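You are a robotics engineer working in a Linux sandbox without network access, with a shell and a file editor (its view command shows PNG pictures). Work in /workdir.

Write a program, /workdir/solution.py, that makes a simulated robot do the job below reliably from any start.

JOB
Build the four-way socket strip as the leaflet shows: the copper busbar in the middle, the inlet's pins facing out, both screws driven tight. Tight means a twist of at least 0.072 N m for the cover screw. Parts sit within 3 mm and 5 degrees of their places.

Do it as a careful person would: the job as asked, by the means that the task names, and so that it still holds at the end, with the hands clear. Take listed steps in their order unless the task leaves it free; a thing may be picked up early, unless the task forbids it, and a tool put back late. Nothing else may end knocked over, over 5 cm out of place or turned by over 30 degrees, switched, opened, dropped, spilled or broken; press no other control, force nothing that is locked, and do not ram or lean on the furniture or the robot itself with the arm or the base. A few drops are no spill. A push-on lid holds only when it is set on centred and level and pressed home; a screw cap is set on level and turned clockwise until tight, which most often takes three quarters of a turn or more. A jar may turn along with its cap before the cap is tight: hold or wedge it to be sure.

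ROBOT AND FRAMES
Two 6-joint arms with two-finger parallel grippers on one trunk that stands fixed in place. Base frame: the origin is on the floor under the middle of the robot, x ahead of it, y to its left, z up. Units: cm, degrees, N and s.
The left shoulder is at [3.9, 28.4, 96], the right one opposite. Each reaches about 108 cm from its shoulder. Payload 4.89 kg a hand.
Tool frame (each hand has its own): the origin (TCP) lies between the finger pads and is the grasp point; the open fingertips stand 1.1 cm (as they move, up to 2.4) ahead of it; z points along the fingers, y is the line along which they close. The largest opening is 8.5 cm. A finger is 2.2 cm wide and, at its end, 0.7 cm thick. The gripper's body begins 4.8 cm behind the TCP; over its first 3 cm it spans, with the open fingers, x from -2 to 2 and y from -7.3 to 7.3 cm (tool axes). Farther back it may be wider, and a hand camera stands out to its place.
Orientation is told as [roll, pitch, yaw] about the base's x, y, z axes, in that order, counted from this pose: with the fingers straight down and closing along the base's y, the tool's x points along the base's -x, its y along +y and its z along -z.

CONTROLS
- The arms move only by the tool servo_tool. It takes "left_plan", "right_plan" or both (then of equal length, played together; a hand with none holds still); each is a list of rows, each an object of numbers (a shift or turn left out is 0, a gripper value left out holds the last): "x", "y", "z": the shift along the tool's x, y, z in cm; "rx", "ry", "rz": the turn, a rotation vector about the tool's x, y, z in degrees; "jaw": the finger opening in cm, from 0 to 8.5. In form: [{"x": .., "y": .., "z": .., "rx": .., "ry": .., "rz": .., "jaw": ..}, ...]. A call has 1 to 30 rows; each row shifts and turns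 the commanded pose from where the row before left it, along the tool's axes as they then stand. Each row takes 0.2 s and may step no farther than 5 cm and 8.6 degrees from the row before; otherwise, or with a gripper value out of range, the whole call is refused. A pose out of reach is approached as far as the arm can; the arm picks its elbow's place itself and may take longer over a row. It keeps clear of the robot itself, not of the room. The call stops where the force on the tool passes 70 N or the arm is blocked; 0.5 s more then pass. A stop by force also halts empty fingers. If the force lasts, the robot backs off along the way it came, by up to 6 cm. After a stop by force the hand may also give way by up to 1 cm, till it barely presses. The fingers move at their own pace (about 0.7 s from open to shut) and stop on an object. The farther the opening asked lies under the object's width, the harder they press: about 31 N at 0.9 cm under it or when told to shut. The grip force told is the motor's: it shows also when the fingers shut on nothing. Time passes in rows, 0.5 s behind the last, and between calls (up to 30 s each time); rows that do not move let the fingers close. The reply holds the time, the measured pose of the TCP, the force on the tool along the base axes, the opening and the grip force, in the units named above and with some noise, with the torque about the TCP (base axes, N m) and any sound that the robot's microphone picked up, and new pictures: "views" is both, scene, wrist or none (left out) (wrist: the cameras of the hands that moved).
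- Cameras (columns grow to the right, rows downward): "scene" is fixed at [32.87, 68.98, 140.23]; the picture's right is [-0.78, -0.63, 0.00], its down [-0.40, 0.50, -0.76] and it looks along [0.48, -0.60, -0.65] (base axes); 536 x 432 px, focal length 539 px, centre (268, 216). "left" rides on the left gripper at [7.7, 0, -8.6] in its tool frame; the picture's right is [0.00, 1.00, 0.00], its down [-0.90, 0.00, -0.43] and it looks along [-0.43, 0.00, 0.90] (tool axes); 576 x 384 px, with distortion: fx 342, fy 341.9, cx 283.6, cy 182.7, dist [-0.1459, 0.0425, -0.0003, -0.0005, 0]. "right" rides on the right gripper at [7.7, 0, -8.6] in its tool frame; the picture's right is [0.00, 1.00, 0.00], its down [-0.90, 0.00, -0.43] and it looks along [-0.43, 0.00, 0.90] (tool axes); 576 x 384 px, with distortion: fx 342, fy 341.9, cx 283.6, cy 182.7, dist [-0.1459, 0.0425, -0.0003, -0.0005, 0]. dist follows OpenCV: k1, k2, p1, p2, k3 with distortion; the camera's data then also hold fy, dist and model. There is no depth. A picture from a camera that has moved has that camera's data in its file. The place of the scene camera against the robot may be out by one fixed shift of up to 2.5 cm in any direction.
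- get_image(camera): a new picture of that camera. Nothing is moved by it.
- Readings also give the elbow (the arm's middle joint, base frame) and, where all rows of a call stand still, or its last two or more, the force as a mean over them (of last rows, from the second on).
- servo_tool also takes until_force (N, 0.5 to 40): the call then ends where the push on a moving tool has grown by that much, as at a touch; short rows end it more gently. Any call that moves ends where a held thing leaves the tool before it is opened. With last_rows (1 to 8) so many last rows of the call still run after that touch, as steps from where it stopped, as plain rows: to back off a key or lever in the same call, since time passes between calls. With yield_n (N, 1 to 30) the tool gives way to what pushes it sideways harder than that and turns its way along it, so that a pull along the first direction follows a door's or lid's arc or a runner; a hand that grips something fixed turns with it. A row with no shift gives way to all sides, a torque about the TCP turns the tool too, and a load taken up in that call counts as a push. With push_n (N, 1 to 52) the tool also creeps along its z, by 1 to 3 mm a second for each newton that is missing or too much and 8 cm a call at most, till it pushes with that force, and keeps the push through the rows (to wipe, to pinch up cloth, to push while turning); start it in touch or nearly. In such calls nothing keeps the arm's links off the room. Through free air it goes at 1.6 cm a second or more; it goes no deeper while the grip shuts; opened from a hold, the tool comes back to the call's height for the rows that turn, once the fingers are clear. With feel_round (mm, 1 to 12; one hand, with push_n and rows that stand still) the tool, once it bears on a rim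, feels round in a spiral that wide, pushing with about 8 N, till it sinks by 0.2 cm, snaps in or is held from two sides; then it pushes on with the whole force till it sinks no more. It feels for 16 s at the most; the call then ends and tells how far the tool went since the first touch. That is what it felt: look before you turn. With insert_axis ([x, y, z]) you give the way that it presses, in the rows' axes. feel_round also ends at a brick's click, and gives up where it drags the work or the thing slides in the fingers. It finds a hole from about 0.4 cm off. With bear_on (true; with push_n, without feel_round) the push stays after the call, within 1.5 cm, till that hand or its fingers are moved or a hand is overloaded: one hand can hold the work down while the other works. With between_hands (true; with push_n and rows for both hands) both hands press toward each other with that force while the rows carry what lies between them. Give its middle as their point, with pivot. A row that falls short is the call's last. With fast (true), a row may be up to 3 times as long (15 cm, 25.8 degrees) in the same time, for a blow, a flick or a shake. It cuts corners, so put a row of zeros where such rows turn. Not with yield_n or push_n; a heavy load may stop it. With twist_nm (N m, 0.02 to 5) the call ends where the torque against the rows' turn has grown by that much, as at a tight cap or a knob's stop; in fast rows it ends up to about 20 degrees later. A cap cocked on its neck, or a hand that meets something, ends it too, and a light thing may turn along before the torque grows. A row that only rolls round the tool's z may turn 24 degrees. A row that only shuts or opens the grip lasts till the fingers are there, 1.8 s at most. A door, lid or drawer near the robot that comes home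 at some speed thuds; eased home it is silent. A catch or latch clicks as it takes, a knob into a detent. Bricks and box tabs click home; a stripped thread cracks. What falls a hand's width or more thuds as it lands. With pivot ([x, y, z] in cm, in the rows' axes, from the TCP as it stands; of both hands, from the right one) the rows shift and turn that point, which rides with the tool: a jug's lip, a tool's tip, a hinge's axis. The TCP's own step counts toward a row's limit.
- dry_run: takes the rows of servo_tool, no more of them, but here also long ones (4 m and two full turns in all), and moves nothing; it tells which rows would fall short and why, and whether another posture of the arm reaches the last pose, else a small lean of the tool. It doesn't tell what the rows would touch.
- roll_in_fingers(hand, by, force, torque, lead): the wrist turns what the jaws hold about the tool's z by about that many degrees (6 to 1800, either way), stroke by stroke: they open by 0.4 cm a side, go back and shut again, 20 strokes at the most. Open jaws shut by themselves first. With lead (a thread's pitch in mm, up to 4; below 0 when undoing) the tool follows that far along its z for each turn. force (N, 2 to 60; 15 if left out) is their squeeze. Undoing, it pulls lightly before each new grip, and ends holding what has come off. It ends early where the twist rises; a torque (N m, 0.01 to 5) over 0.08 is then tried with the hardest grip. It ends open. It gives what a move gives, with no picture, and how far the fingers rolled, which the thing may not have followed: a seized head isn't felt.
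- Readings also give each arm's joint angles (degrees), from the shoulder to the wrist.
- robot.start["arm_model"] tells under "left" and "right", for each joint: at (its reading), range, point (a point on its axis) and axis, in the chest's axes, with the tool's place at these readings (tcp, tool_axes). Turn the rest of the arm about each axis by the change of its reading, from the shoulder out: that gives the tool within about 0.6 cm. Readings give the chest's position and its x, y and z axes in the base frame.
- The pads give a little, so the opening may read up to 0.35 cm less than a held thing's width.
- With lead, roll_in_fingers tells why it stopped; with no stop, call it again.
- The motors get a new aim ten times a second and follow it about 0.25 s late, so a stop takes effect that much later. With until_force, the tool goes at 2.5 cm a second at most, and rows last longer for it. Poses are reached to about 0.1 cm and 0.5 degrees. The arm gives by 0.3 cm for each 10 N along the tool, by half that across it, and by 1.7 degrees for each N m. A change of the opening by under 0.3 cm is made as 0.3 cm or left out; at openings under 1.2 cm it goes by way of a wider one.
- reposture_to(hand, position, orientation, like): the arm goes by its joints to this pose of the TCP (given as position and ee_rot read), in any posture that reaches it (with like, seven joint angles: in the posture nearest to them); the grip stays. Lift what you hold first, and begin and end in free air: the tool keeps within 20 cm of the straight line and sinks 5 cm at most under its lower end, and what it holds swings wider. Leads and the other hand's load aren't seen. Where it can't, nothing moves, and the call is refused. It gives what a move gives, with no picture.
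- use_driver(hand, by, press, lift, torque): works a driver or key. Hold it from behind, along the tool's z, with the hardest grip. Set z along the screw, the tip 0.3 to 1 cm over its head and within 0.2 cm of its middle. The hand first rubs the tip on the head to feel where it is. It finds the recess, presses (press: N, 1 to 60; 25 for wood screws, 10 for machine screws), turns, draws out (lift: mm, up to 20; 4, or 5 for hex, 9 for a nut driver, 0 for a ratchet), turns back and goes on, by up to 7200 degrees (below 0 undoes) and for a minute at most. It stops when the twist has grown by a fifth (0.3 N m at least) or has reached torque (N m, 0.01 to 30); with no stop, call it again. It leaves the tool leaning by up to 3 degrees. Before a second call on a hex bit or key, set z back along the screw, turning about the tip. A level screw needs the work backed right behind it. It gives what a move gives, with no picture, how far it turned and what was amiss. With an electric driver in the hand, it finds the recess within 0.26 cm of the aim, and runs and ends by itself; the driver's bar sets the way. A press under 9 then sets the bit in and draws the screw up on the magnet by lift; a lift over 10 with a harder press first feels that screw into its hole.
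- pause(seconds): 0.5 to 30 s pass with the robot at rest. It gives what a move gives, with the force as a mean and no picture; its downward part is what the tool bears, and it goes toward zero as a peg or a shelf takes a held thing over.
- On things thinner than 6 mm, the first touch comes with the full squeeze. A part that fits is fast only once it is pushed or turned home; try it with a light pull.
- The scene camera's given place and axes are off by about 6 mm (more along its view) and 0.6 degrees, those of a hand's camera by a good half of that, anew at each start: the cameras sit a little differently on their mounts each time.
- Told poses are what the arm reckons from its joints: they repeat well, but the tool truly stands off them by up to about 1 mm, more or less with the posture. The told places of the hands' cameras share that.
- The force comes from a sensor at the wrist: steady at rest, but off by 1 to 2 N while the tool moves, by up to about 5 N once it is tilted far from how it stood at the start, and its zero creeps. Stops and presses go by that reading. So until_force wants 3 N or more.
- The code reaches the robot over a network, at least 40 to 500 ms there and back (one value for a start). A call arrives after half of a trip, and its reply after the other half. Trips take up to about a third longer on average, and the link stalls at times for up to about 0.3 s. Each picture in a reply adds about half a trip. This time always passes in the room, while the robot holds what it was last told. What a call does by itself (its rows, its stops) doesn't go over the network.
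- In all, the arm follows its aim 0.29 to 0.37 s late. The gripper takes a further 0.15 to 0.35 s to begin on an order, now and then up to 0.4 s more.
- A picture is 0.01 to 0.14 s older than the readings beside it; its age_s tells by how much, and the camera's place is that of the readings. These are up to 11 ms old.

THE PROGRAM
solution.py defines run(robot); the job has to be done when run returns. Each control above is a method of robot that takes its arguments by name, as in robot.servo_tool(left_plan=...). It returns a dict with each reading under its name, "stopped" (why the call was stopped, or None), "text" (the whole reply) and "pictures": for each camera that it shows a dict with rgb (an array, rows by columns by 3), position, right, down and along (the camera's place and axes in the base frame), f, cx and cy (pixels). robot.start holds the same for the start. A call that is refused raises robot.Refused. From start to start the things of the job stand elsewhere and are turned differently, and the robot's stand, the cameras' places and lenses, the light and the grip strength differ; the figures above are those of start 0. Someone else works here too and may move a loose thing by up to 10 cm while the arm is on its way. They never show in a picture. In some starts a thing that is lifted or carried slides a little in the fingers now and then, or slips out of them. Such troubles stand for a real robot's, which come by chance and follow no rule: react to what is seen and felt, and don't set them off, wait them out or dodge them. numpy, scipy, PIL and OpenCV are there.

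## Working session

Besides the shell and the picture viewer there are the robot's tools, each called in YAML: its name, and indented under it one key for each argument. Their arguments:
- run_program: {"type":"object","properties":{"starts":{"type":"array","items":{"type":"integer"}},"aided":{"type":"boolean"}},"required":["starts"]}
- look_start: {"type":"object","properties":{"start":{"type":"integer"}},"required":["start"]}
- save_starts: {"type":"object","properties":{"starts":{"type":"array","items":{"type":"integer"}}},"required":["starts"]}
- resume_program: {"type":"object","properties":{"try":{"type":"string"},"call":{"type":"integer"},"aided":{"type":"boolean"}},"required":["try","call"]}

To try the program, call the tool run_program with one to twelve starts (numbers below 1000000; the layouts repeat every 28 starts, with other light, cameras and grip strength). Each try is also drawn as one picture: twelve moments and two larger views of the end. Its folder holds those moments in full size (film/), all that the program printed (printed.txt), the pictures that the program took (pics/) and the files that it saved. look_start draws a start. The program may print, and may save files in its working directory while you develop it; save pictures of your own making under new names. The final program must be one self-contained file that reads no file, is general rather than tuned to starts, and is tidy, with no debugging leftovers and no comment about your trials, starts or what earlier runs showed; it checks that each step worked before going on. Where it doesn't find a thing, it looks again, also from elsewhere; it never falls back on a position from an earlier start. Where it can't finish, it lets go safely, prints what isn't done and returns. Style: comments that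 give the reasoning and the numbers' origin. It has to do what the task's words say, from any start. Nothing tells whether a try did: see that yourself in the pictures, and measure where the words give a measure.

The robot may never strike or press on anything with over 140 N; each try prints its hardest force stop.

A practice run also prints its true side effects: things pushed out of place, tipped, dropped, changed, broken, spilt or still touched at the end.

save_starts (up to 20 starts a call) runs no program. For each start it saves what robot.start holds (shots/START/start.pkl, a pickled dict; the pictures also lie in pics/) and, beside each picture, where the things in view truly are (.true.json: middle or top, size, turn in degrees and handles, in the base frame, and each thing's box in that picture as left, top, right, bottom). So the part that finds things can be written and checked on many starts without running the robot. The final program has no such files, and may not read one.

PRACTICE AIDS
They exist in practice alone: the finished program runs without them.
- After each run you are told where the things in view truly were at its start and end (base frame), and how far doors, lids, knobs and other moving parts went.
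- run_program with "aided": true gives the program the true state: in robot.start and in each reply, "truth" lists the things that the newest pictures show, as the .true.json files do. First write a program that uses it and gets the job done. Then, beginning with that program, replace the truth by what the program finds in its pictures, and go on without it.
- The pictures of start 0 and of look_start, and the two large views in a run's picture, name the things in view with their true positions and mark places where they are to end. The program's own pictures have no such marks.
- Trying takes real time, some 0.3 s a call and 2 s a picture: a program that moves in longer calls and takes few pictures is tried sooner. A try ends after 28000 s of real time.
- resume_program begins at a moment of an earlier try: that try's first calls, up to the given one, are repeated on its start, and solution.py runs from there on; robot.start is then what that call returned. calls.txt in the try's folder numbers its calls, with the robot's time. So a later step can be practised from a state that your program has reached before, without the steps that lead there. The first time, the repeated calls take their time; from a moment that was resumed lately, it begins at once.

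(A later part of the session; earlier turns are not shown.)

```bash
cd /workdir && cat src/90_job.py
```

```text
# ---------------------------------------------------------------------------------------------
# The job
# ---------------------------------------------------------------------------------------------

# Seats in the base. Within a step of the leaflet, the parts that need the fingers beside them
# go in before their neighbours.
BUSBAR_SEATS = [(4.8, -1.4), (4.8, 1.4), (4.8, 0)]  # brass, brass, copper
SMALL_SEATS = {SURGE_BLOCK: (-12.2, 1.3), CUTOUT: (-12.2, -1.3), LENS: (-6.2, -1.7), INLET: (-15, 0), ROCKER: (-9.2, 0)}
# A screw is taken from the mat and held upright by one grasp, so the hand leans at both ends.
SCREW_TILTS = (60, 55)
SCREW_ENTRY = 0.8  # how deep it goes before the leaning fingertips meet the cover
THREAD_START = 0.75  # how much deeper its thread begins
# Places around a hole that leave no gap if the hole takes a tip within 1 of its middle. A grasp errs most along x.
PECKS = sorted(np.vstack([disc(2.8, corners=6)[:, ::-1], disc(5.4, corners=12)]), key=lambda at: length(at * (1, 1.3)))
# For the slender things: within what distance their hole takes the tip, how far it then sinks at least,
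# and what push (N) they bear on the rim without folding over in the fingers.
SLENDER = {SCREW: (0.1, 0.5, 4), DRIVER: (0.2, 0.2, 6)}
TIGHT = 0.13  # N m: well over the 0.072 asked for, and half of what turns the whole strip on the mat


def righted(tool, screw, share=1.0):
    """A leaning tool's pose after that share of a swing to upright, about the head of a screw."""
    return turned(tool, -share * yaw_and_tilt(tool)[1] * tool[:3, 1], apply(screw, SCREW_HEAD * UP))


class Seat(NamedTuple):
    holder: Thing
    local: np.ndarray  # the part's pose in its holder
    depth: float  # how much higher the part stands when it bears on the rim

    @property
    def pose(self):
        return self.holder.pose @ self.local

    def turned_like(self, part, T):
        """This seat in the one of the part's equivalent turns that is nearest to T."""
        return self._replace(local=min(part.kind.alike(self.local),
                                       key=lambda local: length(rotvec(inverse(T) @ self.holder.pose @ local))))

    def holds(self, part):
        """Is the part here, with no corner of it left up on the rim?"""
        misses = [apply(part.pose, part.kind.hull) - apply(T, part.kind.hull) for T in part.kind.alike(self.pose)]
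        play, sunk = (1, 1.5) if part.kind in SLENDER else (0.5, 0.5)  # a screw may be on its thread, or driven
        return any(length(miss[:, :2]).max() < play and -sunk < miss[:, 2].min() and miss[:, 2].max() < 0.6 * self.depth
                   for miss in misses)


class Assembly(Worker):
    def __init__(self, robot):
        super().__init__(robot)
        self.base, self.cover, self.driver, self.block = (self.bench.all(kind)[0]
                                                          for kind in (BASE, COVER, DRIVER, DRIVER_BLOCK))
        self.driving_hand = None
        stock = self.bench.all
        self.driven = dict.fromkeys(stock(SCREW), 0)  # degrees
        busbars, inserts = zip(stock(BRASS) + stock(COPPER), BUSBAR_SEATS), zip(stock(INSERT), ((x, 0) for x in SOCKETS))
        self.seats = {  # in the leaflet's order
            **{part: Seat(self.base, pose((*place, POCKET_FLOOR)), 0.7) for part, place in [*busbars, *inserts]},
            **{part: Seat(insert, pose((0, 0, RECESS_FLOOR)), 0.3) for part, insert in zip(stock(SHUTTER), stock(INSERT))},
            **{stock(kind)[0]: Seat(self.base, pose((*place, POCKET_FLOOR)), 0.7) for kind, place in SMALL_SEATS.items()}}

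    def survey(self):
        """Finds everything, and the error of each hand's camera from views of the base."""
        views = self.overview()
        self.bench.map_room(views)
        self.bench.take_stock(views)
        if self.base.lost:
            self.search_bench()
        self.bench.map_room(views)
        for hand in self.hands[::-1]:
            point = min((apply(self.base.pose, (x, 0, 1)) for x in (-8, 0, 8)), key=lambda p: length(p - hand.shoulder))
            close = self.look_round(point, 6, 21, [hand])
            T, agreement = calibrate(hand, BASE, self.base.pose, close)
            self.note("calibrated", hand.name, agreement, hand.mount, T)  # DEV
            views += close
        for thing in self.bench.stock:
            thing.lose()
        self.bench.take_stock(views)
        self.note("missing", [thing.kind.name for thing in self.bench.lost])  # DEV
        self.search_bench()
        self.bench.map_room(views)
        self.driving_hand = min(self.hands, key=lambda hand: length(hand.shoulder - self.block.middle))

    def aim_at(self, part, seat):
        """Measures the held part and what takes it in one picture, so that the arm's errors cancel."""
        view = part.holder.look()
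        self.measure_held(part, view)
        return self.confirm(seat.holder.root, [view])

    def push_in(self, part, seat):
        """Lowers the held part into its seat, and lets go."""
        hand, over = part.holder, seat.depth + 4

        def goal(height):
            return hand.within_reach(raised(seat.pose @ inverse(part.local), height))

        for _ in range(3):
            if part.kind is COVER:  # it has the parts to clear, and is held aside since it would hide the base
                over = STRIP_TOP + HEADROOM
                self.travel(hand, hand.within_reach(shifted(goal(over), 6.5 * seat.pose[:3, 1] * np.sign(-seat.pose[0, 1]))))
            else:
                self.travel(hand, goal(over))
            if not self.aim_at(part, seat):
                continue
            if not hand.reaches(seat.pose @ inverse(part.local), 0.6):
                break
            hand.go(goal(over))
            hand.descend(goal(seat.depth + 1.6), goal(seat.depth + 0.6))
            if part.kind is not COVER and not self.aim_at(part, seat):
                continue
            hand.settle(goal(seat.depth + 0.6), part.kind.radius)
            self.note("settled", inverse(goal(seat.depth + 0.6)) @ hand.pose)  # DEV
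            if self.feel_in(part, seat):
                if part.kind is SCREW:
                    self.onto_thread(part, seat)
                return self.let_go(part, seat.pose)
            hand.rise(2)
        raise Setback(f"the {part.kind.name} does not go into its seat")

    def feel_in(self, part, seat):
        """Takes the held part down from right over its seat, and tells whether it has gone home."""
        hand, depth, goal = part.holder, seat.depth, seat.pose @ inverse(part.local)
        capture, entry, press = SLENDER.get(part.kind, (0, 0, 12))

        def gap():
            return hand.pose[2, 3] - goal[2, 3]

        def is_home():  # the screwdriver drops the rest of the way
            return gap() < (1 if part.kind is DRIVER else 0.6 * min(depth, 0.5))

        hand.touch(raised(goal, -0.8), press)
        self.note("touch gap", gap(), inverse(goal) @ hand.pose, hand.force)  # DEV
        if part.kind in SLENDER:  # it is lifted from place to place, since rubbing would fold it over as well
            for at in itertools.takewhile(lambda _: gap() > depth - entry, PECKS):
                beside = shifted(goal, flat(0, 0, 0, yaw_and_tilt(goal)[0])[:3, :2] @ at * capture)
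                hand.go(raised(hand.pose, 1.6), raised(beside, depth + 1.4), raised(beside, depth + 0.5), step=0.6)
                hand.touch(raised(beside, -0.8), press)
                self.note("peck", at, flat(0, 0, 0, -yaw_and_tilt(hand.pose)[0])[:3, :3] @ (hand.pose - goal)[:3, 3])  # DEV
            if gap() > depth - entry:
                return False
        if not is_home():
            hand.play([hand.pose] * 3, push_n=10, feel_round=3, insert_axis=[*map(float, -hand.pose[2, :3])])
            hand.touch(raised(hand.pose, -depth - 0.8), press)
            self.note("felt", gap(), inverse(goal) @ hand.pose, hand.force)  # DEV
        return is_home()

    def onto_thread(self, screw, seat):
        """Rights the hand, so that its fingertips clear the cover, and lowers the screw onto its thread.

        The head has to slip round in the pads. The screw sinks during the swing, and so presses the
        strip onto the mat instead of dragging it along.
        """
        hand = screw.holder

        def gap():
            return (apply(screw.pose, SCREW_HEAD * UP) - apply(seat.pose, SCREW_HEAD * UP))[2] + THREAD_START

        sink = gap() + 0.15
        hand.play([raised(righted(hand.pose, screw.pose, share), -sink * min(1, 1.25 * share))
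                   for share in [*np.linspace(0, 1, 16)[1:], 1]])
        self.note("swung", sink, gap(), hand.force)  # DEV
        hand.touch(raised(hand.pose, -1), 5, 0.1)
        self.note("on thread", gap(), hand.force)  # DEV
        if gap() > 0.3:  # let go that high, it can spring out and jolt the parts
            raise Setback("the screw binds in its hole")

    def sits(self, part, seat, views):
        """Measures from these views how the part has come to sit, and tells whether that is as it should."""
        if part.kind is SCREW:  # on its thread, its head is 0.45 cm above the cover, and may lean 0.2 cm aside
            head, plain = find_head(raised(seat.pose, SCREW_ENTRY), views)
            self.note("head", head, plain)  # DEV
            return plain > 0.6 and length(head[:2]) < 0.35

        def misplaced(T):
            return apply(T, part.kind.hull) - apply(seat.pose, part.kind.hull)

        shape, others = self.bench.shape_of(part), self.bench.others(part)
        fits = [fit(shape, seat.pose, views, ANY_POSE, others, doubt) for doubt in (0, 0.7)]
        T, quality = max(fits, key=lambda found: found[1] - 0.15 * min(1, length(misplaced(found[0])).max()))
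        if part.kind is COVER and quality > 0.4 and np.abs(misplaced(T)[:, 2]).max() < 0.25:
            self.base.put(flat(*T[:2, 3], BENCH_TOP, yaw_of(T)))  # it is down all round, so the hidden base went with it
        part.put(right_way_round(part.kind, T, views, others) if part.kind is INLET else T)
        self.note("inspect", part.kind.name, quality, inverse(seat.pose) @ T, seat.holds(part), *[f[1] for f in fits])  # DEV
        return quality > (0.25 if part.kind is DRIVER else 0.3) and seat.holds(part)

    def inspect(self, part, seat):
        views = self.look_round(part.middle, 3, 18 + part.kind.radius / 3)
        if part.kind is not COVER:
            self.confirm(seat.holder.root, views)
        if not self.sits(part, seat, views):
            part.lose()
            raise Setback(f"the {part.kind.name} does not sit as it should")
        part.put(seat.pose, seat.holder)

    def fit_part(self, part, seat, tilts=UPRIGHT):
        def allows(hand, there):
            """With a screw, the hand has to swing upright along the strip; across it, it would tip the strip."""
            return part.kind is not SCREW or (abs(there[:3, 1] @ self.base.pose[:3, 0]) < 0.55
                                              and hand.reaches(righted(there, seat.pose)))

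        def plan():
            return plan_grasp(self.bench, self.hands, part, part.kind.alike(seat.pose), tilts,
                              tightest=0, tilt_cost=0.02, allows=allows)

        if part.holder is not seat.holder:
            grasp = None if seat.holds(part) else self.fetch(part, plan, self.hands)
            seat = seat.turned_like(part, grasp.goal if grasp else part.pose)
            if grasp:
                self.push_in(part, seat)
            self.inspect(part, seat)

    def check_parts(self):
        """Looks the parts over once more, and refits any that later work has jolted out of its seat."""
        views = [view for x in (-11, 0, 9) for view in self.look_round(apply(self.base.pose, (x, 0, 2)), 2, 21)]
        self.confirm(self.base, views)
        for part, seat in self.seats.items():
            if part.holder is seat.holder and part.kind not in (COPPER, BRASS):  # the inserts hold those down
                seat = seat.turned_like(part, part.pose)
                if self.sits(part, seat, views):
                    part.put(seat.pose, seat.holder)
                else:
                    part.lose()
        self.find_lost()
        for part, seat in self.seats.items():
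            self.fit_part(part, seat)

    def place_base(self):
        """Shifts the base, if need be, so that the screwdriver's hand reaches both screws upright."""
        def beyond_reach(points):
            return np.maximum(length(points - self.driving_hand.shoulder[:2]).max(-1) - 88, 0)

        for _ in range(4):
            if beyond_reach(apply(self.base.pose, [(x, 0, 0) for x in SCREW_HOLES])[:, :2]) < 1:
                return
            places = self.bench.free_places(self.base, np.eye(4), yaw_of(self.base.pose) + SLIGHT_TURNS, beyond_reach)
            if not self.move(self.base, [T for merit, T in places if merit > places[0][0] - 0.3]):
                break
        raise Setback("there is no place for the base within the screwdriver's reach")

    def fit_cover(self):
        cover, seat = self.cover, Seat(self.base, pose((0, 0, COVER_SEAT)), 0.5)
        if not seat.holds(cover):
            if apply(cover.pose, COVER.hull)[:, 2].max() > BENCH_TOP + 3.5 and cover.pose[2, 2] > 0.7:  # it is on askew
                self.fetch(cover, lambda: plan_grasp(self.bench, self.hands, cover, [raised(cover.pose, 8)]), self.hands)
                self.put_aside(cover)
            self.place_base()
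            self.check_parts()
        self.fit_part(cover, seat)

    def drive(self, screw, seat):
        driver, hand = self.driver, self.driving_hand

        def plan():
            return plan_grasp(self.bench, [hand], driver, DRIVER.alike(raised(driver.pose, 5)), (0,))

        def goal(height):
            """The tool's pose with the tip that high over the cover, and the wrist in the middle of its range."""
            tip = raised(seat.pose, SCREW_ENTRY + height)
            return min((tip @ flat(0, 0, 0, yaw) @ inverse(driver.local) for yaw in range(0, 360, 15)),
                       key=lambda T: abs(hand.posture(T)[1]))

        def tip_height():
            return driver.pose[2, 3] - BENCH_TOP - STRIP_TOP

        self.fit_part(screw, seat, SCREW_TILTS)
        if driver.holder is not hand:
            self.put_driver_back()
            self.fetch(driver, plan, [hand])
        for _ in range(3):  # aiming anew also finds out whether the screwdriver has slid in the fingers
            self.travel(hand, goal(4))
            if not self.aim_at(driver, seat):
                continue
            hand.descend(goal(2))
            hand.touch(goal(0), 4, 0.1)
            self.note("head touched", tip_height())  # DEV
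            start = goal(tip_height() + 0.7)
            hand.go(raised(start, 1), start, step=0.5)
            hand.settle(start, 10)
            # It must also be down: after its six turns, or with the tip level with the cover, not 0.5 cm higher.
            tight = self.turn_till_tight(hand, screw) and (self.driven[screw] > 5.5 * 360 or tip_height() < 0.3)
            hand.rise(3)
            if tight:
                return
        screw.put(screw.pose)  # to be looked at anew
        raise Setback("the screw does not come tight")

    def turn_till_tight(self, hand, screw):
        """Tells whether the screw has come to resist with the full twist from the very start of a call."""
        for _ in range(8):  # a call makes about two turns
            reply = hand.call("use_driver", hand=hand.name, by=3600, press=10, lift=4, torque=TIGHT)
            self.note("drove", reply["turned"], self.driver.pose[2, 3] - BENCH_TOP - STRIP_TOP, hand.opening)  # DEV
            self.driven[screw] += reply["turned"]
            if hand.opening < 1:
                raise Setback("the screwdriver has slipped out of the fingers")
            grown = "twist" in (reply["stopped"] or "")
            if reply["stopped"] and (not grown or reply["turned"] < 12):
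                return grown
        return False

    def put_driver_back(self):
        seat = Seat(self.block, pose((0, 0, BLOCK_FLOOR)), BLOCK_TOP - BLOCK_FLOOR)
        hand = self.driver.holder
        if isinstance(hand, Hand):
            local = min((seat.local @ flat(0, 0, 0, yaw) for yaw in range(0, 360, 15)),
                        key=lambda T: abs(hand.posture(self.block.pose @ T @ inverse(self.driver.local))[1]))
            seat = seat._replace(local=local)
            self.push_in(self.driver, seat)
            self.inspect(self.driver, seat)
        elif not self.driver.holder:
            self.fit_part(self.driver, seat, (45, 55, -45, -55))

    def tidy_up(self):
        self.put_driver_back()
        block, home = self.block, self.block.first_taken_at
        for _ in range(3):
            if home is None or length((block.pose - home)[:2, 3]) < 2.5:
                return
            # It is square, and was never turned by as much as an eighth of a turn.
            yaw = yaw_of(block.pose) + wrap(yaw_of(home) - yaw_of(block.pose), 90)
            self.move(block, [flat(*home[:3, 3] - short * X, yaw + turn) for turn in (0, -10, 10) for short in (0, 1.5)])
        raise Setback("the screwdriver's block cannot be put back")

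    def steps(self):
        """What is to be done and how, in the leaflet's order."""
        screws = [(screw, Seat(self.base, pose((x, 0, STRIP_TOP - SCREW_ENTRY)), SCREW_ENTRY))
                  for screw, x in zip(self.bench.all(SCREW), SCREW_HOLES)]
        return [("finding the parts", self.survey),
                *((f"fitting the {part.kind.name}", functools.partial(self.fit_part, part, seat))
                  for part, seat in self.seats.items()),
                ("fitting the cover", self.fit_cover),
                *(("setting a screw in", functools.partial(self.fit_part, *screw, SCREW_TILTS)) for screw in screws),
                *(("driving a screw", functools.partial(self.drive, *screw)) for screw in screws),
                ("putting the screwdriver back", self.tidy_up)]

    def free_hands(self):
        """Backs out of whatever went wrong and puts down what the hands still hold."""
        for hand in self.hands:
            if hand.is_out and hand.pose[2, 3] < BENCH_TOP + 25:
                hand.rise(5)
            for thing in [thing for thing in self.bench.stock if thing.holder is hand]:
                hand.set_jaw(0)
                if hand.opening > 0.08 and thing is self.driver:
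                    with contextlib.suppress(Setback):
                        self.put_driver_back()
                    if thing.holder is not hand:
                        continue
                    hand.rise(5)
                    hand.set_jaw(0)
                if hand.opening > 0.08:
                    self.put_aside(thing)
                thing.lose()

    def attempt(self, step):
        """Carries a step out, with a few fresh starts. Returns the last setback if it never worked."""
        last, self.vain_searches = None, 0
        for _ in range(15):
            try:
                if last:
                    self.free_hands()
                    self.find_lost()
                step()
                return None
            except (Setback, ValueError) as setback:  # the latter comes of pictures that show no edge to fit
                self.note("SETBACK", setback if isinstance(setback, Setback) else __import__("traceback").format_exc())  # DEV
                last = setback
                if self.vain_searches > 2:
                    break
        return last

    def work(self):
        steps = self.steps()
        for number, (_, step) in enumerate(steps):
            setback = self.attempt(step)
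            if setback:
                print(f"Giving up, since {setback}. Not done: {', '.join(name for name, _ in steps[number:])}.")
                break
        for finish in [self.free_hands] + [functools.partial(self.travel, hand, hand.park) for hand in self.hands]:
            try:
                finish()
            except Setback as setback:
                print(f"The hands are not clear, since {setback}.")


def run(robot):
    Assembly(robot).work()
```

```bash
cd /workdir && cat src/30_kinds.py && cat dev/plan1.py && cat dev/off.py && cat dev/k6.py
```

```text
# ---------------------------------------------------------------------------------------------
# The things of the job. Sizes were measured in close-up pictures; the origin is the middle of
# the foot, and x runs along the strip, away from the inlet.
# ---------------------------------------------------------------------------------------------


def handle(size, x, z, turn=(0, 0, 0)):
    """A box by which a thing may be gripped: its pose, in which y is the closing line, and size."""
    return pose((x, 0, z), turn), np.array(size, float)


def mark(x, y, z, left, right):
    """A spot that differs in colour from the places at these two y beside it."""
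    return [(x, y, z), (x, left, z), (x, right, z)]


class Kind(Shape):
    """A sort of thing.

    period:  the turn about its z after which it is the same again
    lies_on: the sides on which it can lie, the usual one first
    handles: where it may be gripped, best first; by default its first prism, either way
    marks:   small features that tell which way round it is, where its outline hardly does
    """

    def __init__(self, name, prisms, holes=(), period=180, lies_on=(-UP,), handles=None, marks=()):
        super().__init__(prisms, holes)
        self.name, self.period, self.marks = name, period, np.array(marks)
        # It is sought as a patch in the paints of its first prism and of what stands over that.
        self.paints = sorted({PAINT_NUMBER[paint] for _, _, top, paint in prisms if top >= prisms[0][2]})
        self.patch = np.vstack([corners for corners, (*_, paint) in zip(self.corners, prisms)
                                if PAINT_NUMBER[paint] in self.paints])
        volumes = [cv2.contourArea(np.float32(outline)) * (top - foot) for outline, foot, top, _ in prisms]
        self.balance = np.average([corners.mean(0) for corners in self.corners], axis=0, weights=volumes)
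        sx, sy, sz = np.ptp(self.corners[0], axis=0)
        self.handles = handles or [handle((sx, sy, sz), 0, sz / 2), handle((sy, sx, sz), 0, sz / 2, 90 * UP)]
        self.rests = [self._resting_on(side) for side in lies_on]

    def alike(self, T):
        """All poses in which it looks as it does at T."""
        return [T @ flat(0, 0, 0, yaw) for yaw in range(0, 360, self.period)]

    def _resting_on(self, side):
        """Its pose over the origin when it lies on the stable face nearest to that side."""
        faces = ConvexHull(self.hull).equations
        depth = faces[:, :3] @ self.balance + faces[:, 3]
        under = self.balance - depth[:, None] * faces[:, :3]
        stable = faces[(under @ faces[:, :3].T + faces[:, 3] < 0.005).all(1), :3]
        T = pose(turn=turn_between(stable[np.argmax(stable @ side)], -UP))
        return shifted(T, -np.r_[apply(T, self.middle)[:2], apply(T, self.hull)[:, 2].min()])


@functools.cache
def assembled(kind, parts):
    """That kind with parts standing in it, each (kind, x, y, z, yaw), as one shape."""
    prisms, holes = list(kind.prisms), list(kind.holes)
    for part, x, y, z, yaw in parts:
        turn = flat(0, 0, 0, yaw)[:2, :2].T
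        prisms += [(outline @ turn + (x, y), foot + z, top + z, paint) for outline, foot, top, paint in part.prisms]
        holes += [(outline @ turn + (x, y), rim + z) for outline, rim in part.holes]
    prisms.sort(key=lambda prism: -np.ptp(prism[0], axis=0).prod() * (prism[2] - prism[1]))
    return Kind(kind.name, prisms, holes, kind.period) if parts else kind


SOCKETS = (-1.8, 2.6, 7.0, 11.4)
SCREW_HOLES = (-6.2, 14.8)
RACK_GROOVES = (-3.6, 0, 3.6)
PLATE_TOP, POCKET_FLOOR, RECESS_FLOOR = 1.0, 0.4, 2.0
COVER_SEAT, STRIP_TOP = 0.7, 3.7
BLOCK_FLOOR, BLOCK_TOP = 0.4, 5.2
SCREW_SHAFT, SCREW_HEAD, SCREW_LENGTH = 2.0, 2.16, 2.32  # from its tip: under, in and on its head
FOOT_OR_SIDE = (-UP, X, Y)
CONTACTS = (-6.6, -2.2, 2.2, 6.6)  # along a busbar

BASE = Kind(
    "base", [(oblong(32, 5.4), 0, PLATE_TOP, "grey")] + [(disc(1.2, x), PLATE_TOP, 3.4, "grey") for x in SCREW_HOLES],
    [(outline, PLATE_TOP) for outline in
     [oblong(1.66, 2.86, -15), oblong(1.46, 1.26, -12.2, 1.3), oblong(1.46, 1.66, -12.2, -1.3),
      oblong(2.26, 3.06, -9.2), disc(1.26, -6.2, -1.7)]
     + [oblong(14.26, 0.66, 4.8, y) for y in (-1.4, 0, 1.4)]
     + [oblong(3.06, 0.36, x, y) for x in SOCKETS for y in (-2.2, 2.2)]]
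    + [(disc(0.44, x), 3.4) for x in SCREW_HOLES],
    period=360, handles=[handle((3, 5.4, 1), x, 0.5) for x in (0, -3, 3, -6, 6)])
COPPER, BRASS = [Kind(  # its marks are the dark slots in the tops of its contacts
    f"{metal} busbar", [(oblong(14.2, 0.22), 0, 1.6, metal)] + [(oblong(1, 0.6, x), 0, 1.6, metal) for x in CONTACTS],
    lies_on=(-UP, Y), marks=[mark(x, 0, 1.6, -0.2, 0.2) for x in CONTACTS],
    handles=([handle((2.4, 0.22, 1.6), x, 0.8) for x in (0, -4.4, 4.4)]
             + [handle((1.6, 1.6, 0.6), x, 0.8, 90 * X) for x in (-6.3, 6.3)]))
    for metal in ("copper", "brass")]
INSERT = Kind(
    "insert", [(oblong(4, 4.7), 1.8, 2.3, "black")] + [(oblong(3, 0.3, 0, y), 0, 1.8, "black") for y in (-2.2, 2.2)],
    [(oblong(2.66, 3.06), 2.3)] + [(oblong(0.7, 0.22, 0, y), RECESS_FLOOR) for y in (-1.1, 0, 1.1)],
    lies_on=(*FOOT_OR_SIDE, UP), handles=[handle((3, 4.7, 2.3), 0, 1.15), handle((4.7, 4, 0.5), 0, 2.05, 90 * UP)])
SHUTTER = Kind("shutter", [(oblong(2.6, 3), 0, 0.95, "red")], lies_on=FOOT_OR_SIDE)
SURGE_BLOCK = Kind("surge block", [(oblong(1.4, 1.2), 0, 2.2, "blue")], lies_on=FOOT_OR_SIDE)
CUTOUT = Kind("cutout", [(oblong(1.4, 1.6), 0, 2.6, "cream"), (disc(0.7), 2.6, 3.7, "red")], lies_on=FOOT_OR_SIDE)
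LENS = Kind("pilot lens", [(disc(1.2), 0, 2.3, "green"), (disc(0.76), 2.3, 3.35, "green")], period=18, lies_on=(-UP, X),
            handles=[handle((1.2, 1.2, 2.3), 0, 1.15, yaw * UP) for yaw in range(0, 180, 18)])
ROCKER = Kind("rocker", [(oblong(2.2, 3), 0, 3.2, "black"), (oblong(1.65, 2.4), 3.2, 3.45, "black"),
                         (oblong(1.65, 2.4), 3.45, 3.75, "orange")], lies_on=(*FOOT_OR_SIDE, UP))
INLET = Kind(  # its pins are on the -x face; its marks are the three brass tabs on top, which lie toward +x
    "inlet", [(oblong(1.6, 2.8), 0, 2.4, "black")], period=360, lies_on=(*FOOT_OR_SIDE, -X, -Y, UP),
    marks=[mark(0.35, y, 2.4, y - 0.37, y + 0.37) for y in (-0.75, 0, 0.75)])
COVER = Kind(
    "cover", [(oblong(32.5, 5.9), 0, 3, "white")],
    [(outline, 3) for outline in [oblong(2.3, 3.08, -9.2), disc(0.86, -12.2, -1.3), disc(0.92, -6.2, -1.7)]
     + [disc(0.52, x) for x in SCREW_HOLES] + [oblong(0.77, 0.28, x, y) for x in SOCKETS for y in (-1.1, 0, 1.1)]],
    period=360, lies_on=(-UP, Y, -Y),
    handles=([handle((3, 5.9, 3), x, 1.5) for x in (0, -4, 4, -8, 8)]
             + [handle((3, 3, 5.9), x, 1.5, 90 * X) for x in (-4, 4)]))
SCREW = Kind(  # the origin is its tip; its marks lie across its bright head, which is twice as wide as the shaft
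    "screw", [(disc(0.8), SCREW_SHAFT, SCREW_LENGTH, "steel"), (disc(0.4), 0, SCREW_SHAFT, "steel")],
    period=18, lies_on=(X,), handles=[handle((0.8, 0.85, 0.32), 0, SCREW_HEAD, yaw * UP) for yaw in range(0, 180, 18)],
    marks=[mark(x, y, SCREW_HEAD, -0.75, 0.75) for x, y in ((0.3, -0.27), (0.4, 0), (0.3, 0.27))])
DRIVER = Kind(  # the origin is its tip
    "screwdriver", [(disc(2.66, corners=6), 9.15, 14.15, "yellow"), (disc(2.06, corners=6), 14.15, 14.7, "yellow"),
                    (disc(1.94), 7.25, 8.35, "black"), (disc(0.54), 0.4, 7.25, "steel")],
    period=60, lies_on=(X,),
    handles=[handle((1.3, 2.22, 5.4), 0, 11.8, yaw * UP) for yaw in (30, 90, 150)]
    + [handle((0.6, 2.56, 5.4), 0, 11.8)])
DRIVER_BLOCK = Kind("screwdriver's block", [(oblong(7, 7), 0, BLOCK_TOP, "wood")], [(disc(0.56), BLOCK_TOP)],
                    period=90)
SCREW_BLOCK = Kind("screw block", [(oblong(9, 5), 0, 1.2, "wood")], [(disc(0.45, x), 1.2) for x in (-2.25, 2.25)])
RACK = Kind("busbar rack", [(oblong(16.5, 10), 0, 1, "wood")], [(oblong(14.3, 0.66, 0, y), 1) for y in RACK_GROOVES])
exec(open('/workdir/dev/off.py').read())
class Rb: start=_st; Refused=KeyError
def world(s):
    w=Assembly(Rb); w.note=lambda *a:None
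    for n,T in pickle.load(open(f'/workdir/tmp/found{s}.pkl','rb')): next(t for t in w.bench.all(KN[n]) if t.lost).put(T)
    r=np.load(f'/workdir/tmp/room{s}.npz'); w.bench.on_mat,w.bench.clutter=r['on_mat'],r['clutter']
    w.line=[]; w.driving_hand=w.hands[1]; dr=w.driver; dr.put(dr.pose,w.block); w.travel=lambda *a:None
    def drive(screw,seat):
        hand=w.driving_hand
        if dr.holder is not hand: w.fetch(dr, lambda: plan_grasp(w.bench, [hand], dr, DRIVER.alike(raised(dr.pose, 5)), (0,)),[hand])
    w.drive=drive
    def take(thing,g,lift=True):
        if thing.first_taken_at is None: thing.first_taken_at=thing.pose
        T=thing.pose@g.tool; w.g=g; w.desc=f'{g.hand.name[0]}{yaw_and_tilt(T)[1]:.0f}'
        sk=length(rotvec(inverse(T@g.held)@thing.pose))
        if abs(sk)>3: w.desc+=f's{sk:.0f}'
        w.last=g.hand; g.hand.pose=T; thing.put(T@g.held,g.hand); return True
    def set_down(thing,goal): d=length(goal[:2,3]-thing.pose[:2,3]); thing.put(goal); w.line.append(f'({thing.kind.name[:2]}{thing.kind.name[-1]}:{w.desc}>{d:.0f})')
    def push_in(part,seat):
        part.put(seat.pose); T=inverse(w.g.held); tip=apply(T,[0,0,tip_reach(w.g.width)])
        if part.kind in (COVER,SCREW) or VERB: w.line.append(f'{part.kind.name[:3]}:{w.desc}'+(f'@{tip[2]:.1f}' if VERB else ''))
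    def let_go(thing,goal): w.desc+='S'; set_down(thing,goal)
    w.let_go=let_go
    for h in w.hands: h.go=lambda *a,**k:None
    def attempt(step): step()
    w.take,w.set_down,w.push_in,w.survey,w.attempt=take,set_down,push_in,lambda:None,attempt
    w.look_for=w.free_hands=w.check_parts=lambda *a:None; w.inspect=lambda p,s:p.put(s.pose,s.holder)
    return w
VERB=len(sys.argv)<4
if __name__=='__main__':
  for s in map(int,sys.argv[1:]):
    w=world(s); t=time.time()
    try: w.work()
    except Setback as e: w.line.append('!!'+str(e))
    print(s,f'{time.time()-t:.0f}s',' '.join(w.line),flush=True)
import sys,glob,pickle,json,time; sys.path.insert(0,'/workdir')
from tools_montage import montage
for f in sorted(glob.glob('/workdir/src/*.py')): exec(compile(open(f).read(),f,'exec'))
np.set_printoptions(suppress=True,precision=2,linewidth=200)
_st=pickle.load(open('/workdir/shots/0/start.pkl','rb'))
def told_camera(p): return framed(p['right'],p['down'],p['along'],p['position'])
class FH:
    def __init__(s,name,D=None,opening=8.5):
        s.name=name; s.opening=opening
        s.told_mount=inverse(shifted(FINGERS_DOWN,_st[name+'_position']))@told_camera(_st['pictures'][name]); s.mount=s.told_mount@(np.eye(4) if D is None else D)
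    def view(s,pic): s.pose=told_camera(pic)@inverse(s.told_mount); return View(pic,s)
CALS=pickle.load(open('/workdir/tmp/cals.pkl','rb'))
def survey(s,cal=True):
    out=[]
    for h in ('left','right'):
        H=FH(h,CALS[s,h] if cal else None); out+=[H.view(pickle.load(open(f'/workdir/survey/{s}/{h}_{k}.pkl','rb'))['pic']) for k in range(4)]
    return out
def truth(s): return json.load(open(f'/workdir/shots/{s}/pics/000_scene.true.json'))['things']
def fmt(T): return np.round(np.r_[T[:3,3],rotvec(T)],2).tolist()
def draw(v,items,scale=2,gamma=.7):
    im=cv2.resize(v.picture['rgb'][:,:,::-1],None,fx=scale,fy=scale,interpolation=cv2.INTER_CUBIC); im=np.clip(255*(im/255.)**gamma,0,255).astype(np.uint8)
    for shape,T in items:
        e=Edges(v,shape,T,[o for o in items if o[1] is not T])
        for u in v.pixels(apply(T,shape.points[e.index])): cv2.circle(im,tuple(int(round(a)) for a in ((u+.5)*scale-.5)*16),10,(0,255,255),-1,cv2.LINE_AA,4)
    return im
def crop(v,items,half=40,scale=3):
    u=v.pixels(apply(items[0][1],items[0][0].middle))*scale
    return cv2.getRectSubPix(draw(v,items,scale),(2*half*scale,2*half*scale),(float(u[0]),float(u[1])))
KN={k.name:k for k in list(globals().values()) if isinstance(k,Kind)}
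def rv(run,n):
    d=pickle.load(open(glob.glob(f'/workdir/runs/{run}/v{n:03d}.pkl')[0],'rb')); pic=d['pic']; pic['rgb']=cv2.imdecode(pic['rgb'],1)
    H=FH(d['hand'],None,d['opening'])
    if 'pose' in d: H.pose,H.mount=d['pose'],d['mount']
    else: off=d.get('offset',np.eye(4)); H.pose=told_camera(pic)@inverse(d['mount'])@off; H.mount=inverse(off)@d['mount']@d['err']
    v=View(pic,H); T=[(n,T,h) for n,T,h in d['things'] if n!='strip']+[(n,T@pose((0,0,z)),h) for k,T,h in d['things'] if k=='strip' for n,z in (('base',0),('cover',.7))]
    v.things=[(KN[n],T) for n,T,h in T]; v.held=[v.things[i] for i,t in enumerate(T) if t[2]]
    return v
def zoom(v,p,items,half=60,scale=3,gamma=.6):
    u=(v.pixels(np.array(p,float))+.5)*scale-.5
    return cv2.getRectSubPix(draw(v,items,scale,gamma),(2*half*scale,2*half*scale),(float(u[0]),float(u[1])))
def run_views(run,ns,cal=None):
    """views of a run with the mounts as they were after calibration"""
    st=pickle.load(open(sorted(glob.glob(f'/workdir/runs/{run}/state*.pkl'))[0],'rb')); vs=[rv(run,n) for n in ns]
    for v in vs: v.hand.mount=st['hands'][v.hand.name=='right'][0]
    return vs
def why(v,S,T,oth,half=80,scale=3,at=None):
    """overlay: red = edge not found, blue = paint wrong, green = fine"""
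    e=Edges(v,S,T,oth); pts,rate,miss,sure=e.match(T,2); found=sure/(1+(miss/np.maximum(.9,.045*length(rate)))**4)
    im=draw(v,[],scale,.8)
    for u,f,p,o in zip(v.pixels(pts),found,e.painted,e.outline): cv2.circle(im,tuple(int(a) for a in (u+.5)*scale),1,(0,0,255) if f<.5 else (255,0,0) if o and p<.5 else (0,255,0),-1)
    u=(v.pixels(apply(T,S.middle if at is None else at))+.5)*scale
    return cv2.getRectSubPix(im,(2*half*scale,2*half*scale),(float(u[0]),float(u[1])))
exec(open('/workdir/dev/off.py').read())
class Rb: start=_st; Refused=KeyError
def load(f):
    w=Assembly(Rb); w.note=lambda *a:None; T=list(w.bench.stock); d=pickle.load(open(f,'rb'))
    for t,(n,l,h,lost,_) in zip(T,d['things']): t.kind,t.local,t.lost,t.holder=KN[n],l,lost,None if h is None else T[h] if isinstance(h,int) else w.hands[h=='right']
    w.bench.stock=[t for t,x in zip(T,d['things']) if x[4]]
    w.bench.on_mat=np.unpackbits(d['on_mat']).reshape(w.bench.on_mat.shape)>0; w.bench.clutter=np.kron(d['clutter'],np.ones((5,5),np.float32))
    for h,x in zip(w.hands,d['hands']): h.mount,h.pads,h.pose,h.opening=x
    w.driving_hand=w.hands[d['dh']=='right']
    return w
if __name__=='__main__':
    w=load('/workdir/runs/050_start10/state18.pkl'); s=w.bench.all(SCREW)[0]
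    for t in w.bench.stock:
        if length((t.middle-s.middle)[:2])<25: print(t.kind.name, fmt(t.pose))
    with_it, without_it = w.bench.obstacles(), w.bench.obstacles(s)
    for skews in ((0,),SKEWS):
        for merit,tool,width,n in holds(s,ANY_TILT,skews):
            able=[h.name for h in w.hands if h.reaches(tool)]
            if able: print(round(merit,2),able,np.round(yaw_and_tilt(tool)),without_it.admit(w.hands[1],tool,width,.1,.12),[with_it.admit(w.hands[1],tool,width+k,.3,.12) for k in (.9,2,4)], end=' | ')
        print()
```

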